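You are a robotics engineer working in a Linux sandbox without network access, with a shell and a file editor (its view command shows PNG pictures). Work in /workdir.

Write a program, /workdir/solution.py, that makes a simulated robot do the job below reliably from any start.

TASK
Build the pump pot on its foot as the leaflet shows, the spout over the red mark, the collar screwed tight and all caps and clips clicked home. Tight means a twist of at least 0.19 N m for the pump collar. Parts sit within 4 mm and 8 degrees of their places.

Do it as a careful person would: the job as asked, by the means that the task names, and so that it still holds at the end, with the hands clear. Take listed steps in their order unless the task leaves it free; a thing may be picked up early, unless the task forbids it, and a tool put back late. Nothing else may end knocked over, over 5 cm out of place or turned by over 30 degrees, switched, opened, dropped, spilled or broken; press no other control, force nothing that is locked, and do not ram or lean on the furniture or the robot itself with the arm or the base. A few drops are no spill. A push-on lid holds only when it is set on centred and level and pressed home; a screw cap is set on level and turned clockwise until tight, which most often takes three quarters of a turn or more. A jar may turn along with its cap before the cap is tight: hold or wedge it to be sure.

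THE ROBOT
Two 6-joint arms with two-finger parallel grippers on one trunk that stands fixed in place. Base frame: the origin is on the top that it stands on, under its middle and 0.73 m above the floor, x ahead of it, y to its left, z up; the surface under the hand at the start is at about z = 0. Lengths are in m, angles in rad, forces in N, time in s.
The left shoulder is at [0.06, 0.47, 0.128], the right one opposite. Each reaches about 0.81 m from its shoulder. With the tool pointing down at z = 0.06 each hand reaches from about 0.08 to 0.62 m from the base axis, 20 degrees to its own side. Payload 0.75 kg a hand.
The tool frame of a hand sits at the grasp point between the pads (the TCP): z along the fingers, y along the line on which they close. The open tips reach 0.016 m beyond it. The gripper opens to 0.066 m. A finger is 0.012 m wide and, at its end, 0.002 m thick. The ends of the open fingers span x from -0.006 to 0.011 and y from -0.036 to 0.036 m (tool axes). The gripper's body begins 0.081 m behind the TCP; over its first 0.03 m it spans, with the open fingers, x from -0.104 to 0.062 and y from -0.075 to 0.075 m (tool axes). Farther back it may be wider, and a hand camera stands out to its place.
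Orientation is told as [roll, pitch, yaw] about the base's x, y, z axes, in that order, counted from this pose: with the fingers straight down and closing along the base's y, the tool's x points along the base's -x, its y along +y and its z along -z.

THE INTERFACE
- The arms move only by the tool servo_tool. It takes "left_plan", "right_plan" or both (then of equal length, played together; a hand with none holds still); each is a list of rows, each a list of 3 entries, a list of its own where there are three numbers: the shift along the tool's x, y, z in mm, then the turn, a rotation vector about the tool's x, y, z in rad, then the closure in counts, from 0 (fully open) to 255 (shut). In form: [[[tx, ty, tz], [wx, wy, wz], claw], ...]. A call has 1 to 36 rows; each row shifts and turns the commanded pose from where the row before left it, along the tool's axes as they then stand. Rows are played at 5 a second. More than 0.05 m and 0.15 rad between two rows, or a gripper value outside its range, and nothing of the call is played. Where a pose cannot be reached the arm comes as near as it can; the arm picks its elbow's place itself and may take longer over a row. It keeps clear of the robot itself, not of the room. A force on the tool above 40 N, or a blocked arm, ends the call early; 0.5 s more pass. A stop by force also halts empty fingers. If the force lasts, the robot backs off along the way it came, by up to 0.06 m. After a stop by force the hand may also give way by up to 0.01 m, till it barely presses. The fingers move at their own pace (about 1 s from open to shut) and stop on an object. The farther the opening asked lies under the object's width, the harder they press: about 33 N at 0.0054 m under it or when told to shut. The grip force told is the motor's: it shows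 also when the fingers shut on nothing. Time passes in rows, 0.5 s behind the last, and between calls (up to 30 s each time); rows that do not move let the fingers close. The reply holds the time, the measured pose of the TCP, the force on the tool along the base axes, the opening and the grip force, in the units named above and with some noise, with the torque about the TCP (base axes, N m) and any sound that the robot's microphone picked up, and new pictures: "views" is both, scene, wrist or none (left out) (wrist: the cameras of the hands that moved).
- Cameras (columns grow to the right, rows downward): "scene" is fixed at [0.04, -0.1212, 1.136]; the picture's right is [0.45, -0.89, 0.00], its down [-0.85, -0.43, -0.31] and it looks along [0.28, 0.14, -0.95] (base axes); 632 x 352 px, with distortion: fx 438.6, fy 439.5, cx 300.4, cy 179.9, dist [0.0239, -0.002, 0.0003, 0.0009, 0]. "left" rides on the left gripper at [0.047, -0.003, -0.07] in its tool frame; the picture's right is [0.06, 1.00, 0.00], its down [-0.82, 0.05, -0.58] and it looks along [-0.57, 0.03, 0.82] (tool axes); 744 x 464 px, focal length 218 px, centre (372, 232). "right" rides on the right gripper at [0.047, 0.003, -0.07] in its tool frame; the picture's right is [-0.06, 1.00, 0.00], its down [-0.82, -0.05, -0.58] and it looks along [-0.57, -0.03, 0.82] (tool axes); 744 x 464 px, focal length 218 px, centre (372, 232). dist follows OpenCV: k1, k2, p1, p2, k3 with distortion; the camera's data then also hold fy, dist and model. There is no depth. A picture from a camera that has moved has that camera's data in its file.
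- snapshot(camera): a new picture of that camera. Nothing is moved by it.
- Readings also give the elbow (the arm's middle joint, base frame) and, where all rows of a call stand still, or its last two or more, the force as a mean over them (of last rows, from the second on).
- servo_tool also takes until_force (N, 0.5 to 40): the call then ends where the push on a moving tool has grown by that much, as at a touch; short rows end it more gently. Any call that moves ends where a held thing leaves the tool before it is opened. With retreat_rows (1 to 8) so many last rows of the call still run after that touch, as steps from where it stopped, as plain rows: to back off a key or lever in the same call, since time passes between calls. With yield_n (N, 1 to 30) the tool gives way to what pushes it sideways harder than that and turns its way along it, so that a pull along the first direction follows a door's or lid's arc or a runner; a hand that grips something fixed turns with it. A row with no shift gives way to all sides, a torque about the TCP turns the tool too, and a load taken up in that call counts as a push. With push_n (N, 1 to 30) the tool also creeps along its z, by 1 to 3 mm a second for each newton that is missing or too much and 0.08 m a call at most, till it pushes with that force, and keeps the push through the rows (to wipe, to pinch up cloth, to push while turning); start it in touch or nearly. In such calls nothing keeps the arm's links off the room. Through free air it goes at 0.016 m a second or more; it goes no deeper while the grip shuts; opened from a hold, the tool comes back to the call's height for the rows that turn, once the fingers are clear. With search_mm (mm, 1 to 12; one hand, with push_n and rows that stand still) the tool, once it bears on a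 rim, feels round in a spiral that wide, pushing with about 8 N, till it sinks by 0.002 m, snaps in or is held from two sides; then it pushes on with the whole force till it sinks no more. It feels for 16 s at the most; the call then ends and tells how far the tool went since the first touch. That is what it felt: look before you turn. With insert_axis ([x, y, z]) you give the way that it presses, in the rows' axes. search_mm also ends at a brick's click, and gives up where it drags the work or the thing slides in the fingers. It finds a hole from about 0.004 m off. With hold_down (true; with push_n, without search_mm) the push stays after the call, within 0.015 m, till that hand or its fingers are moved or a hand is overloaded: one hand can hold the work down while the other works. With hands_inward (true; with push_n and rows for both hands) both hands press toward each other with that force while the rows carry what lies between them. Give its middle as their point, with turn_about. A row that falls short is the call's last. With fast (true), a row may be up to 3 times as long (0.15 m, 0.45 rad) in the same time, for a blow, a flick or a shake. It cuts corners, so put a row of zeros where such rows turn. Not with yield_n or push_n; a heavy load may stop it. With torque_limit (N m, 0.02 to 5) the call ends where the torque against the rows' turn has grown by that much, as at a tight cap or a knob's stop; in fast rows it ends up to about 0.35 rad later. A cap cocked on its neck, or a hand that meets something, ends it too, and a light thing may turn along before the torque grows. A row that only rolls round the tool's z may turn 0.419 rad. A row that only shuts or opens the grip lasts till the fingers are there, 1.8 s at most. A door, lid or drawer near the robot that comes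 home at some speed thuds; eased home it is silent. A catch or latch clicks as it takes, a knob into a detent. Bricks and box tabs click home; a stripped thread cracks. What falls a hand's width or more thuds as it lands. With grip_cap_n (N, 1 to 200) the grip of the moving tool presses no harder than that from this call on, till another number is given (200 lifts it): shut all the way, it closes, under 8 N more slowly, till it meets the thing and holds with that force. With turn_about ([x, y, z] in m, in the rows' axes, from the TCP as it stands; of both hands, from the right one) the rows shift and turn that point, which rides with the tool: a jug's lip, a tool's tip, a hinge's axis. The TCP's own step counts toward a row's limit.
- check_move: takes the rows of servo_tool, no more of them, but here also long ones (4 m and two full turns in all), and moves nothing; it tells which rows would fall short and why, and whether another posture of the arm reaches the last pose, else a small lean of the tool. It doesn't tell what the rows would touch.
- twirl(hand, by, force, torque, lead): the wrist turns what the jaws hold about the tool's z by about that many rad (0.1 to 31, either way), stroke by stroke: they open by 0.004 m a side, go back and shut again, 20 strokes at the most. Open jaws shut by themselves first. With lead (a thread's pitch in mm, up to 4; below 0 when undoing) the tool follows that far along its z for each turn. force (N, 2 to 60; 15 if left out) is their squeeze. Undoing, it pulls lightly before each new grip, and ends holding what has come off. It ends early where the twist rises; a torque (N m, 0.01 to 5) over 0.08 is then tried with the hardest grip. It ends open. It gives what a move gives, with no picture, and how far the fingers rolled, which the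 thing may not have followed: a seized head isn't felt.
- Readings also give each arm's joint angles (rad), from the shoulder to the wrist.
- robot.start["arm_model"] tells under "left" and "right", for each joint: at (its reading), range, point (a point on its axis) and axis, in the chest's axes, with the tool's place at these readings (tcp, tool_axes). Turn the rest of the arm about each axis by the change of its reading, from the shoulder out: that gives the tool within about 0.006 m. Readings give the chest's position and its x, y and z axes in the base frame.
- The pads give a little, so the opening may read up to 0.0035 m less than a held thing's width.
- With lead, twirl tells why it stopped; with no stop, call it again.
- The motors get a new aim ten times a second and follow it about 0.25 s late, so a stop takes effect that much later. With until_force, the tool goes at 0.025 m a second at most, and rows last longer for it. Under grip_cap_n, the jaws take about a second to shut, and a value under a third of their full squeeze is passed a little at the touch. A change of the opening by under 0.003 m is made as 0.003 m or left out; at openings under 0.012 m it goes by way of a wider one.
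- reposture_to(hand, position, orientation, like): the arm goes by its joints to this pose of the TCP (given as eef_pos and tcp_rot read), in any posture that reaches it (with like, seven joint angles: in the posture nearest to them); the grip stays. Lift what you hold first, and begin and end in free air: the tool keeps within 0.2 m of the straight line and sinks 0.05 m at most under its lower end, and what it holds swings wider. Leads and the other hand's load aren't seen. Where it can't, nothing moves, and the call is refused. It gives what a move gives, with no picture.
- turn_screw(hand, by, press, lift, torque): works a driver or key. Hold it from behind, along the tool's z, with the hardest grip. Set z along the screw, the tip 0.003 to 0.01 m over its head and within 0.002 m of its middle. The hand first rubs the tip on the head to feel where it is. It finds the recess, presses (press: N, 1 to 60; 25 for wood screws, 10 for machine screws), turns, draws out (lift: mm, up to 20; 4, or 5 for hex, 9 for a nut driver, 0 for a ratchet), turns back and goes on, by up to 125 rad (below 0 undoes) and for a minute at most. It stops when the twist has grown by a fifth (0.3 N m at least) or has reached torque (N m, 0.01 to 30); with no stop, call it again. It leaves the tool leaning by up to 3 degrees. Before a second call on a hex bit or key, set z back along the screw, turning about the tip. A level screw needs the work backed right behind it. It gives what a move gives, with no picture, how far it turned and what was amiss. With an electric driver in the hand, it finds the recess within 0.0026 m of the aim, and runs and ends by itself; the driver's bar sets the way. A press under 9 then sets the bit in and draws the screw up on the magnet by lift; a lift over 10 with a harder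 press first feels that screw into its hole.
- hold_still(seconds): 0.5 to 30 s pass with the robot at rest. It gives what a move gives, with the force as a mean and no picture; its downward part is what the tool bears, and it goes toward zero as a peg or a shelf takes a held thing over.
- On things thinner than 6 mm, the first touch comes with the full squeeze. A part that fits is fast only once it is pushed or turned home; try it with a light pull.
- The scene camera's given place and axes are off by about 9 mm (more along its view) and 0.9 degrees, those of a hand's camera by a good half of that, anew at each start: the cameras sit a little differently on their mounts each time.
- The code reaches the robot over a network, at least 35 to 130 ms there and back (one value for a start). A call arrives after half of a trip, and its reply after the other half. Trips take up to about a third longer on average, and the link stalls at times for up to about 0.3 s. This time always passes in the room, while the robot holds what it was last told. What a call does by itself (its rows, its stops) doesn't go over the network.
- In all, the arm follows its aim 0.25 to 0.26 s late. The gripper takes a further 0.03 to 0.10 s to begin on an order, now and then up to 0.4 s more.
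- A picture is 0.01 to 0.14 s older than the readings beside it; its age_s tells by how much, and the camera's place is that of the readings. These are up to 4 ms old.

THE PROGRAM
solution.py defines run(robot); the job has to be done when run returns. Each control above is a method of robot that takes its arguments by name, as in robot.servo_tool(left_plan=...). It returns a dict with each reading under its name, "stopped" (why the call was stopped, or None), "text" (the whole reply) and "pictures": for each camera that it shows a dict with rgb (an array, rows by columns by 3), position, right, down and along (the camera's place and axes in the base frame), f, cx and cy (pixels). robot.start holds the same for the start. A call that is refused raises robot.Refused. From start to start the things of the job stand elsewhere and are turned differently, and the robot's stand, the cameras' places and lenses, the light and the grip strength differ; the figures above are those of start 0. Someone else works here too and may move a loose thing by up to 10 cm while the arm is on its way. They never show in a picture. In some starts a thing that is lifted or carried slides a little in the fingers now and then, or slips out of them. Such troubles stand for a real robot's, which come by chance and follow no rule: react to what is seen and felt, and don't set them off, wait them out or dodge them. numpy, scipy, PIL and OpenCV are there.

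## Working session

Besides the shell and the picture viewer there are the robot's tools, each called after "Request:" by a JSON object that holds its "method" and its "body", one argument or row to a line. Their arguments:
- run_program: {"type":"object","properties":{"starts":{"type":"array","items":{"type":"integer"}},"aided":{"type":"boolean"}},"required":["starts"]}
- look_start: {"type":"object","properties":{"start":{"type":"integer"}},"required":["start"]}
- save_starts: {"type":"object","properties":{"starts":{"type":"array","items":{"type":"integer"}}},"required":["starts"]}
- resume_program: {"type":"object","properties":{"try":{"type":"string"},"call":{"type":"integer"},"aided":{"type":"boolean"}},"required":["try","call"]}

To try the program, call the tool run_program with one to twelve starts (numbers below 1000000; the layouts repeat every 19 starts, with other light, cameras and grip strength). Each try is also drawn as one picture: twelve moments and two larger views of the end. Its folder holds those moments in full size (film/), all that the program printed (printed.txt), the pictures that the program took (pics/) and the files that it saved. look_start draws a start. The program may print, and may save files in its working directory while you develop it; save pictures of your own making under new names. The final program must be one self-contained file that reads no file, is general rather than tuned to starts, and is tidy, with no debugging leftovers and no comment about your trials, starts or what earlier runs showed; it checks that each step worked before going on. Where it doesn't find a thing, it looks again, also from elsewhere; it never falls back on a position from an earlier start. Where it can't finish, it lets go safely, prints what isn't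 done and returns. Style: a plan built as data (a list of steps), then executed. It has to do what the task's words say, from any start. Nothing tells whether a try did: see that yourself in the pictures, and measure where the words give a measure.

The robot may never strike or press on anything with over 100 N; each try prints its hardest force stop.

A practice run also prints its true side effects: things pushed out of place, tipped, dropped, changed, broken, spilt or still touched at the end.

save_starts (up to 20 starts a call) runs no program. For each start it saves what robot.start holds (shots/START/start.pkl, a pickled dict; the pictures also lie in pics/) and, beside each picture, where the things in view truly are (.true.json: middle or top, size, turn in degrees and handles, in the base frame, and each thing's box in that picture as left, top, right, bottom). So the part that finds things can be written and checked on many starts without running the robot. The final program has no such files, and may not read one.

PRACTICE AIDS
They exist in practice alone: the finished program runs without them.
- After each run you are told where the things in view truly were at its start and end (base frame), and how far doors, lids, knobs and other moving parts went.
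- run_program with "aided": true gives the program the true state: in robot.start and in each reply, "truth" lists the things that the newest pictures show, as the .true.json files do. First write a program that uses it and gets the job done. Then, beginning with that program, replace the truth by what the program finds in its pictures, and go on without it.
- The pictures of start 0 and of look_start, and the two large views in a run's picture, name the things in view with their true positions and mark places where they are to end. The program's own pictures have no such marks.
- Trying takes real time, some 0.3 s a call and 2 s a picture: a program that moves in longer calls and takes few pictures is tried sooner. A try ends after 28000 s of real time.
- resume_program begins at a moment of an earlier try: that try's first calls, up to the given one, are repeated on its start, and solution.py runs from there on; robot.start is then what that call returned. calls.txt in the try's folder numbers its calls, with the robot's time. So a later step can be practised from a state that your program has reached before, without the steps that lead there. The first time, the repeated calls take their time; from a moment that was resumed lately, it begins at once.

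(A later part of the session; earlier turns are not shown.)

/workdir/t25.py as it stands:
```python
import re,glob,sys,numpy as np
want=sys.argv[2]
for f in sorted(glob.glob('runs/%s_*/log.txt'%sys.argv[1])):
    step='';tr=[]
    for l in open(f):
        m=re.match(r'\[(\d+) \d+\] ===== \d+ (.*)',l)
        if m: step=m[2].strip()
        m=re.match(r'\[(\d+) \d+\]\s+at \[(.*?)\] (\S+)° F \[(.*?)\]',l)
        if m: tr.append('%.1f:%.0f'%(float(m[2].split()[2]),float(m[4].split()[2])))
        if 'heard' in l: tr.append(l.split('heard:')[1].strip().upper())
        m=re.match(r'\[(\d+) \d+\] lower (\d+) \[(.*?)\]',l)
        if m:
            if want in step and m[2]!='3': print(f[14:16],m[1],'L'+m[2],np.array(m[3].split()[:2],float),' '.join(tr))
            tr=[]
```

```bash
cd /workdir; for s in 36 45; do a=$(grep "===== 9 " runs/036_start$s/log.txt | sed 's/\[\([0-9]*\).*/\1/'); echo "--- $s"; ./lg 036_start$s $a $((a+175)) a | cut -c1-150 | head -110; done
```

```text
--- 36
[473 629] check_home trim band m0.81 c0.59 n99 moved [-0.4 0.2 -0. ]° [-1.4 -1.2 0. ]mm mid [307. -58.3 52. ] tilt 0.4 true [309. -59. 52.] 0 40.0
[473 629] == checkpoint 8 TRUE [309. -59. 52.]
[473 629] ===== 9 neck seal
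[473 629] next_move neck seal right w3 cost 1.8 pitch 0 stop None
[481 648] approach neck seal m0.64 c0.95 n332 moved [-0. 0.2 0. ]° [0.4 0.1 -0.1]mm mid [172.9 -170.2 3.9] tilt 0.2 true [175. -170. 4.] 0 40.0
[485 652] approach neck seal m0.67 c0.96 n363 moved [0. 0. -0.]° [-0.2 -0.1 0. ]mm mid [172.8 -170.3 4. ] tilt 0.2 true [175. -170. 4.] 0 40.0
[496 662] take neck seal hand m0.65 c0.95 n358 moved [0.2 0.3 0.1]° [0.1 1. 0.1]mm mid [170.6 -172.9 48.5] tilt 1.3 true [173. -173. 49.] 1 40.0
[499 671] sight neck seal hand m0.60 c0.91 n359 moved [-0.3 0.2 0. ]° [0.1 -0. -0.1]mm mid [307.4 -53.9 190.9] tilt 0.9 true [309. -53. 190.] 1 110.0
[499 671] sight glass liner m0.68 c0.70 n305 moved [0.2 -0.2 -0. ]° [-1. -1.1 -0.4]mm mid [307.5 -58.6 104.4] tilt 0.3 true [309. -58. 105.] 0 39.0
[506 677] at [0.4 0.2 7.2] 0.3° F [4.6 7.2 2.5] w6.0
[507 678] at [0.2 -0.2 2.9] 0.4° F [5.8 8.6 2.4] w6.0
[508 679] at [-0. -0.3 0.8] 0.4° F [5.7 8.6 2.6] w6.0
[508 679] lower 4 [-0. -0.3 0.8] F [5.7 8.6 2.6]
[509 680] lower 4 [-0.1 -0.5 -1.3] F [6. 8.3 1.6]
[514 685] check_home neck seal m0.54 c0.94 n224 moved [0.2 -0.8 0. ]° [0.8 2.1 0.2]mm mid [308.5 -56.3 155.2] tilt 0.8 true [310. -58. 166.] 12 111.0
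[517 692] check_home neck seal m0.49 c0.71 n367 moved [0.5 0.1 0. ]° [0.9 2.1 0.1]mm mid [308.6 -56.2 155.1] tilt 0.6 true [310. -58. 166.] 12 111.0
[520 699] check_home neck seal m0.45 c0.65 n511 moved [0.4 -0.3 -0. ]° [0.9 2.2 -0. ]mm mid [308.6 -56.2 155. ] tilt 0.5 true [310. -58. 166.] 12 111.
[528 719] bring_fingers glass liner m0.65 c0.73 n185 moved [-0.5 0.1 0. ]° [-1. -2. 0.2]mm mid [306.7 -60.4 105.1] tilt 0.5 true [309. -58. 105.] 0 39
[535 726] at [0.8 1.6 25.7] 0.6° F [0.3 1.1 3.3] w0.0
[536 726] at [1.1 0.7 22.9] 0.2° F [-1.1 -1.7 0.6] w0.0
[537 727] at [-0.5 0.3 20.8] 0.3° F [1.1 2.1 3.5] w0.0
[538 728] at [-0.1 0.1 18.7] 0.2° F [0. 0.7 2.7] w0.0
[539 729] at [0.4 -0. 16.5] 0.4° F [1. -0.3 2.9] w0.0
[540 730] at [0.4 -0.4 15.3] 0.2° F [1.2 0.8 3.3] w0.0
[541 731] at [0.3 -0.2 14.1] 0.2° F [1.1 -0.1 2.6] w0.0
[542 732] at [0.2 -0.7 11.9] 0.3° F [0. 0.3 2.3] w0.0
[543 732] at [0.5 -0.4 9.9] 0.3° F [0.5 0.1 3. ] w0.0
[544 733] at [0.5 -0.4 7.3] 0.3° F [0. -0.1 2.9] w0.0
[545 734] at [-0.1 -0.2 5. ] 0.2° F [0.3 1.6 2.4] w0.0
[546 735] at [-0.5 0.4 3.7] 0.3° F [0. 0.7 4.7] w0.0
[547 736] at [-0.6 0.7 3.2] 0.3° F [-0.1 0. 6.2] w0.0
[548 736] at [-0.4 1.5 2.2] 0.7° F [-0.4 0.3 10.5] w0.0
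[549 737] at [-0.6 0.9 1.7] 0.3° F [0.4 2.7 11.6] w0.0
[549 737] lower 7 [-0.6 0.9 1.7] F [0.4 2.7 11.6]
[553 742] check_home neck seal m0.51 c0.86 n175 moved [0.9 0.5 0. ]° [-0.1 1.1 0.8]mm mid [307.6 -57.3 155.8] tilt 1.0 true [309. -59. 168.] 21 107.0
[556 749] check_home neck seal m0.47 c0.43 n383 moved [-0.3 0.6 0. ]° [-0. 0.9 0. ]mm mid [307.7 -57.5 155. ] tilt 0.7 true [309. -59. 168.] 21 107.0
[559 755] check_home neck seal m0.47 c0.61 n594 moved [-0.3 -0.5 -0. ]° [-0.5 -0.7 0.4]mm mid [307.3 -59.1 155.4] tilt 0.5 true [309. -59. 168.] 21 10
[559 755] !! neck seal: the neck seal does not sit in its place
[559 755] next_move neck seal right w3 cost 1.9 pitch 15 stop None
[565 770] approach neck seal m0.73 c0.95 n287 moved [0.1 0. 2.5]° [-0.5 0.2 0.1]mm mid [306.3 -59.8 168.1] tilt 21.7 true [309. -59. 168.] 21 107.0
[568 773] approach neck seal m0.70 c0.94 n312 moved [0. -0. -0.1]° [0.1 -0.2 0. ]mm mid [306.4 -60. 168.2] tilt 21.7 true [309. -59. 168.] 21 107.0
[579 783] take neck seal hand m0.62 c0.91 n353 moved [-0.7 0.9 0. ]° [0.2 -0.9 0.3]mm mid [305. -67.6 209.9] tilt 20.2 true [307. -67. 210.] 20 107.0
[582 790] sight neck seal hand m0.68 c0.89 n353 moved [0.2 0. -0. ]° [0. -0. 0.]mm mid [308.4 -58.8 197. ] tilt 0.1 true [310. -58. 196.] 0 105.0
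[582 790] sight glass liner m0.63 c0.80 n286 moved [-0.2 -0.7 0. ]° [0.4 -0.3 0.1]mm mid [308.2 -58.7 104.9] tilt 0.7 true [310. -58. 105.] 1 40.0
[589 797] at [0.1 -0.2 8.1] 0.1° F [7. 8. 2.6] w5.3
[590 798] at [0. -0.2 6.9] 0.1° F [7.3 8. 3. ] w5.3
[591 799] at [-0.7 -0.3 4.3] 0.2° F [7. 8.3 2.8] w5.3
[592 800] at [-0.5 0.2 4. ] 0.3° F [5.8 7. 3.2] w5.3
[593 801] at [-0.9 -0.2 2.1] 0.2° F [1.9 0.9 1.8] w5.3
[593 801] lower 4 [-0.9 -0.2 2.1] F [1.9 0.9 1.8]
[595 802] at [-1.4 -1.2 5.9] 0.4° F [-5.2 -7.2 -2.5] w5.3
[596 803] at [-1.3 -1.1 6. ] 0.4° F [-0.5 -1.9 -0.1] w5.3
[597 804] at [-1.4 -1.1 4.9] 0.3° F [-5. -5.5 -1.9] w5.3
[598 805] at [-1.5 -1.1 4. ] 0.3° F [-1.3 -2.2 0.3] w5.3
[599 806] at [-1.1 -0.5 2.8] 0.3° F [-0.2 0.5 2. ] w5.3
[600 806] at [-1.5 -0.6 0.6] 0.3° F [-5.5 -6.7 0.2] w5.3
[600 806] lower 4 [-1.5 -0.6 0.6] F [-5.5 -6.7 0.2]
[605 812] check_home neck seal m0.18 c0.05 n201 moved [-0.1 0.3 -0. ]° [3.5 1.6 -0.3]mm mid [312.4 -57.3 154.7] tilt 0.3 true [314. -73. 227.] 7 104.0
[608 818] check_home neck seal m0.16 c0.08 n348 moved [-0. -0.1 -0. ]° [-0.8 -0.8 0.1]mm mid [308.1 -59.7 155.1] tilt 0.1 true [315. -73. 227.] 7 104.
[611 826] check_home neck seal m0.17 c0.14 n514 moved [-0. 0.1 -0. ]° [0.8 -1.1 -0. ]mm mid [309.8 -60. 155. ] tilt 0.1 true [243. -91. 206.] 18 4.0
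[611 826] !! neck seal: the neck seal does not sit in its place
[620 842] find neck seal m0.08 c0.01 [183.2 -1.9 4. ] tilt 0 [0.322, -0.069, 0.171]
--- 45
[428 552] check_home trim band m0.83 c0.86 n99 moved [0.1 0.8 -0. ]° [0.5 -0.4 -0.3]mm mid [336.1 197.1 51.7] tilt 0.8 true [337. 196. 52.] 0 -119.0
[428 552] == checkpoint 8 TRUE [337. 196. 52.]
[428 552] ===== 9 neck seal
[428 552] next_move neck seal right w3 cost 1.7 pitch 0 stop [282.6 35.7]
[434 569] approach neck seal m0.76 c0.96 n335 moved [-0.1 -0.4 -0. ]° [0.6 0.2 0.7]mm mid [132.3 -281.3 4.7] tilt 0.4 true [132. -281. 4.] 0 -40.0
[439 574] approach neck seal m0.73 c0.95 n351 moved [-0.1 -0.1 -0.1]° [0. -0.3 0.2]mm mid [132.3 -281.5 4.9] tilt 0.5 true [132. -281. 4.] 0 -40.0
[449 584] take neck seal hand m0.78 c0.95 n347 moved [-0.2 0.6 0.1]° [0.1 0.8 -1.4]mm mid [131. -283. 54.4] tilt 0.5 true [131. -283. 53.] 0 -40.0
[452 593] put_down neck seal hand m0.75 c0.89 n344 moved [-0.2 0.2 0. ]° [0. 0.1 -0.2]mm mid [281.3 35.3 38.9] tilt 1.2 true [282. 36. 38.] 1 59.0
[455 596] at [-1.1 -0.9 0.5] 0.4° F [1.8 4.4 6.7] w6.2
[455 596] lower 3 [-1.1 -0.9 0.5] F [1.8 4.4 6.7]
[460 601] put_down neck seal m0.73 c0.94 n325 moved [0.1 0.1 -0. ]° [0.1 -0. 0.4]mm mid [281.8 34.8 4.4] tilt 0.2 true [282. 35. 4.] 0 59.0
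[460 601] next_move neck seal left w3 cost 1.5 pitch 0 stop None
[466 614] approach neck seal m0.69 c0.95 n307 moved [-0.3 0.3 0.1]° [0.3 0.6 0.2]mm mid [282. 35.3 4.7] tilt 0.5 true [282. 35. 4.] 0 59.0
[472 619] approach neck seal m0.69 c0.95 n333 moved [-0. 0.1 -0. ]° [-0. 0. 0.1]mm mid [282. 35.3 4.7] tilt 0.5 true [282. 35. 4.] 0 59.0
[482 628] take neck seal hand m0.65 c0.90 n321 moved [0.1 -1.1 -0.5]° [0.8 -0.3 -0.9]mm mid [279.7 39.1 43.5] tilt 0.7 true [280. 39. 43.] 1 62.0
[485 633] sight neck seal hand m0.63 c0.90 n321 moved [0.4 0.1 -0. ]° [0. -0. -0.3]mm mid [332.9 195.8 198. ] tilt 0.7 true [333. 195. 197.] 1 85.0
[485 633] sight glass liner m0.75 c0.71 n252 moved [-0.4 -0.8 -0. ]° [3.4 -0.1 -0.7]mm mid [338.4 197.2 104.1] tilt 0.9 true [338. 197. 105.] 0 118.0
[492 640] at [-0.5 -0. 7.1] 0.3° F [-1.1 0.3 1. ] w5.0
[493 640] at [0.2 0.3 5.1] 0.3° F [-0.1 -1. 2.5] w5.0
[494 641] at [1.3 0.7 3.6] 0.4° F [0.6 -0.4 5.6] w5.0
[495 642] at [1.5 0.1 2.6] 0.3° F [1.6 -1.2 12.2] w5.0
[495 642] lower 4 [1.5 0.1 2.6] F [1.6 -1.2 12.2]
[497 644] at [2.4 0.3 2.2] 0.3° F [4.1 -2.5 13.2] w5.0
[497 644] lower 4 [2.4 0.3 2.2] F [4.1 -2.5 13.2]
[502 649] check_home neck seal m0.44 c0.36 n189 moved [0.1 0.2 -0. ]° [-2.7 -3.3 -0.6]mm mid [336.7 193.4 154.4] tilt 0.2 true [342. 196. 169.] 31 83.
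[505 656] check_home neck seal m0.42 c0.44 n393 moved [0.1 0.4 -0. ]° [0.8 0.8 0.5]mm mid [340.2 197.5 155.5] tilt 0.4 true [342. 196. 169.] 31 83.0
[508 664] check_home neck seal m0.46 c0.35 n554 moved [0.1 0.2 -0. ]° [0.9 0.1 0.3]mm mid [340.3 196.8 155.3] tilt 0.2 true [342. 196. 169.] 31 83.0
[508 664] !! neck seal: the neck seal does not sit in its place
[508 664] next_move neck seal left w3 cost 2.1 pitch 15 stop None
[514 678] approach neck seal m0.79 c0.95 n280 moved [-0.1 -0.3 -0.1]° [0.1 -0.1 0.4]mm mid [341.8 196.4 169.4] tilt 30.4 true [342. 196. 169.] 31 83.0
[518 682] approach neck seal m0.77 c0.95 n303 moved [0. 0.1 -0.1]° [-0.2 0.1 0.1]mm mid [341.5 196.4 169.5] tilt 30.4 true [342. 196. 169.] 31 83.0
[528 692] take neck seal hand m0.69 c0.89 n319 moved [-0.2 1.2 0.2]° [-0.3 0.5 -0.4]mm mid [348.4 198.5 216.2] tilt 31.1 true [349. 198. 216.] 31 82.0
[531 700] sight neck seal hand m0.68 c0.90 n320 moved [0.4 -0.7 -0.1]° [-0. -0.1 -0.3]mm mid [338.9 196.8 196.7] tilt 1.0 true [340. 196. 196.] 1 84.0
[531 700] sight glass liner m0.73 c0.82 n281 moved [0. 0.1 0. ]° [-1.9 0.7 -0.1]mm mid [337.5 197.4 104.7] tilt 0.1 true [338. 197. 105.] 0 117.0
[537 705] at [-0.8 -0.4 6.7] 0.1° F [1.3 0.3 1.4] w5.0
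[538 706] at [-0.8 -0.2 5.5] 0.2° F [0.3 0.2 2.7] w5.0
[539 707] at [-0.7 -0.2 3.9] 0.1° F [0.6 0.1 2.1] w5.0
[540 708] at [-0.6 -0.3 2.4] 0.2° F [-0.9 -0.1 2.1] w5.0
[540 708] lower 4 [-0.6 -0.3 2.4] F [-0.9 -0.1 2.1]
[542 709] at [0.7 -0.1 0.9] 0.3° F [1.5 -0.2 6. ] w5.0
[543 710] at [1. -0.3 0.7] 0.4° F [0.9 -0.3 8.2] w5.0
[543 710] lower 4 [1. -0.3 0.7] F [0.9 -0.3 8.2]
[548 715] check_home neck seal m0.25 c0.19 n197 moved [-0.2 0.1 -0. ]° [1.4 -1.9 1.1]mm mid [338.8 195.5 156.1] tilt 0.2 true [333. 210. 223.] 6 85.0
[551 724] check_home neck seal m0.22 c0.09 n346 moved [0.2 -0.1 -0. ]° [1.3 -1.7 -1.4]mm mid [338.7 195.7 153.6] tilt 0.2 true [334. 211. 226.] 5 85.0
[554 731] check_home neck seal m0.22 c0.07 n517 moved [0.4 -0.4 0. ]° [1.3 -1.7 -0.9]mm mid [338.7 195.6 154.1] tilt 0.6 true [334. 211. 227.] 5 85.0
[554 731] !! neck seal: the neck seal does not sit in its place
[563 748] find neck seal m0.19 c0.00 [298.7 207.5 4.1] tilt 0 [0.331, 0.208, 0.171]
```

```bash
cd /workdir; python t25.py 036 "press steel"; python t25.py 036 "neck seal"; python t25.py 035 "neck seal"
```

```text
20 541 L4 [ 0.5 -1.8] THUD 9.2:2 6.2:-1 5.2:2 4.5:5 1.7:6
20 543 L4 [-0.1 -1.6] 1.0:7
23 538 L4 [0.2 0.4] THUD 8.4:2 4.5:4 2.0:4
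23 542 L4 [-0.3 -1.7] 2.1:4 2.1:6 1.5:8
23 575 L7 [-0.1  0.1] 26.2:2 24.4:3 21.9:3 19.1:3 18.2:3 17.5:3 14.4:1 10.5:3 7.2:2 2.9:3 -0.2:2
27 569 L4 [0.1 1.5] 5.9:2 2.7:3
27 570 L4 [0.6 0.8] 
27 602 L7 [0.2 0.2] 18.0:3 16.3:0 15.6:2 11.7:2 11.1:2 8.1:3 4.8:2 1.4:3 1.3:3 0.1:3
31 467 L4 [ 1.2 -0.8] 4.8:3 3.6:5 3.5:5 2.6:9
31 470 L4 [ 2.9 -0.8] 2.1:4 2.3:11
32 514 L4 [-0.5 -0.5] 9.6:2 8.9:2 6.0:2 5.4:2 4.5:2 0.9:1
32 515 L4 [0.8 0.3] 
33 482 L4 [-0.4 -0.2] 8.2:2 4.8:2 3.1:4 1.9:4
33 486 L4 [ 0.1 -1.5] 1.4:3 1.2:6 1.2:7
36 508 L4 [-0.  -0.3] THUD 7.2:2 2.9:2 0.8:3
36 509 L4 [-0.1 -0.5] 
36 549 L7 [-0.6  0.9] 25.7:3 22.9:1 20.8:4 18.7:3 16.5:3 15.3:3 14.1:3 11.9:2 9.9:3 7.3:3 5.0:2 3.7:5 3.2:6 2.2:10 1.7:12
36 593 L4 [-0.9 -0.2] 8.1:3 6.9:3 4.3:3 4.0:3 2.1:2
36 600 L4 [-1.5 -0.6] 5.9:-2 6.0:-0 4.9:-2 4.0:0 2.8:2 0.6:0
37 580 L4 [ 0.2 -0.5] 7.4:3 6.6:4 3.8:3 2.9:3 2.1:0
37 582 L4 [0.  1.7] 1.1:9
38 516 L4 [0.3 0. ] 7.6:3 6.1:2 3.7:2 3.6:3 1.6:2
38 519 L4 [ 0.7 -0.6] 1.2:4 1.3:7
38 553 L7 [0.6 0.1] 24.4:2 22.5:2 21.6:2 19.3:2 17.7:2 17.0:2 14.6:3 9.5:3 5.3:4 -0.1:3
45 495 L4 [1.5 0.1] 7.1:1 5.1:2 3.6:6 2.6:12
45 497 L4 [2.4 0.3] 2.2:13
45 540 L4 [-0.6 -0.3] 6.7:1 5.5:3 3.9:2 2.4:2
45 543 L4 [ 1.  -0.3] 0.9:6 0.7:8
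53 497 L4 [0.  0.1] THUD 6.7:2 3.4:3 3.2:3 2.7:1
53 498 L4 [1.  0.3] 
53 532 L7 [0.  0.5] 25.4:2 22.4:2 21.2:2 20.3:2 17.9:3 17.3:4 15.0:3 12.3:3 9.2:2 7.3:4 6.7:7 5.9:11 5.5:8 5.0:16
53 580 L7 [1.2 1.2] 28.9:1 28.5:2 27.3:-1 26.9:1 23.7:-0 22.9:0 22.0:2 21.0:3 19.4:6 18.9:9 16.1:2 10.3:2 7.2:2 7.4:4 6.9:5 6.2:6 5.9:10 5.3:9 4.9:11
53 614 L7 [ 0.7 -0. ] 24.8:3 23.1:3 19.2:2 18.4:3 17.7:4 17.5:9 13.9:4 9.9:2 5.6:3 2.0:3 -0.3:3
19 562 L4 [ 0.2 -0.2] 7.9:2 6.1:2 5.6:2 2.2:2
19 565 L4 [ 0.8 -0.9] 1.2:3 0.6:4
19 606 L7 [-0.7  0.2] 19.7:2 16.0:2 14.3:2 13.5:2 13.3:3 10.1:3 7.3:2 3.5:2 1.2:3 -0.3:1
21 512 L4 [ 1.2 -0.1] 8.1:3 6.6:3 4.5:3 2.3:3
21 513 L4 [0.9 0.6] 
21 547 L7 [ 0.6 -0.2] 23.5:3 22.6:1 22.5:2 20.9:2 18.0:2 16.8:2 15.6:2 14.3:4 12.4:3 9.5:3 6.6:2 1.9:2 -0.6:2
22 462 L4 [ 0.3 -0.2] 8.1:2 5.4:1 2.7:4 2.6:4
22 463 L4 [0.2 0.1] 
25 458 L4 [-0.8 -0.5] THUD 10.1:3 8.5:3 6.6:2 4.7:3 3.0:4 2.8:6 2.8:5 2.8:7
25 461 L4 [ 0.6 -1.9] 2.9:6 2.7:10
26 456 L4 [-0.7  0.4] 8.6:4 5.1:3 4.2:3 2.1:3
26 461 L4 [-0.5 -0. ] 1.4:2 1.2:1 1.0:3 -0.5:3
28 508 L4 [-0.2 -0.2] THUD 7.2:3 6.9:2 5.0:3 3.6:1 2.5:3
28 517 L4 [ 0.1 -0.6] 1.2:2 1.2:2 1.2:2 1.2:1 1.2:1 1.3:2 1.2:1 0.5:4
28 549 L7 [-0.3 -0.2] 19.8:3 18.3:3 15.2:3 14.2:4 13.0:2 11.1:2 9.6:2 7.3:2 4.6:2 1.4:3 0.4:7
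29 498 L4 [-0.   1.3] 7.4:3 4.5:3 1.7:3
29 499 L4 [-0.7  1.3] 
29 529 L7 [0.2 0.1] 25.4:0 22.2:1 21.0:2 18.5:2 16.4:2 12.6:2 9.8:1 8.0:2 4.3:2 0.2:2
30 482 L4 [ 0.7 -0.6] 6.0:3 4.3:3 3.2:2 1.1:3
30 483 L4 [-0.4  0.8] 
32 582 L4 [-0.1  0.5] 7.2:3 5.0:2 3.1:3 3.0:2 1.1:2
32 583 L4 [0.7 0.7] 
34 473 L4 [ 0.2 -0.3] THUD 8.3:2 6.1:3 4.0:2 3.7:2 1.5:2
34 474 L4 [ 0.9 -0. ] 
35 528 L4 [-0.2 -0.8] 6.2:2 3.5:6 2.0:7
35 531 L4 [-0.6 -1.8] 1.4:5 1.0:13
36 538 L4 [0.7 0.7] 6.2:0 3.9:2 3.2:3 3.1:3 3.1:2 2.1:3
36 539 L4 [1.3 0.5] 
```

```bash
cd /workdir && wc -l src/*.py && ls
```

```text
   114 src/dbg.py
   215 src/s1_geom.py
   135 src/s2_parts.py
   196 src/s3_see.py
   211 src/s4_arm.py
   294 src/s5_plan.py
   487 src/s6_survey.py
   525 src/s7_job.py
  2177 total
arm0.py
arm1.py
ba1.py
ba2.py
base.py
cal1.py
dev.py
e.py
e1.py
e2.py
ed.py
ex0.py
ex1.py
ex2.py
ex3.py
ex3b.py
ex4.py
ex5.py
kin.py
kin2.py
leafposes.py
lg
log.txt
m1.py
m_body.py
m_gain.py
m_survey.py
mk
mon.txt
ms.py
o1.txt
o2.txt
o3.txt
o4.txt
pf.py
pics
plan1.py
plan_leaf.py
plot.py
rect.py
rp.py
runs
sh.py
shapes1.py
shapes2.py
shots
sol.py
solution.py
src
src_bak1
src_bak2
src_bak3
start0
sv.py
t.py
t10.py
t11.py
t12.py
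t13.py
t14.py
t15.py
t16.py
t17.py
t18.py
t19.py
t2.py
t20.py
t21.py
t22.py
t23.py
t24.py
t25.py
t26.py
t27.py
t28.py
t3.py
t4.py
t5.py
t6.py
t7.py
t8.py
t9.py
v
vis1.py
vw.py
why.py
```

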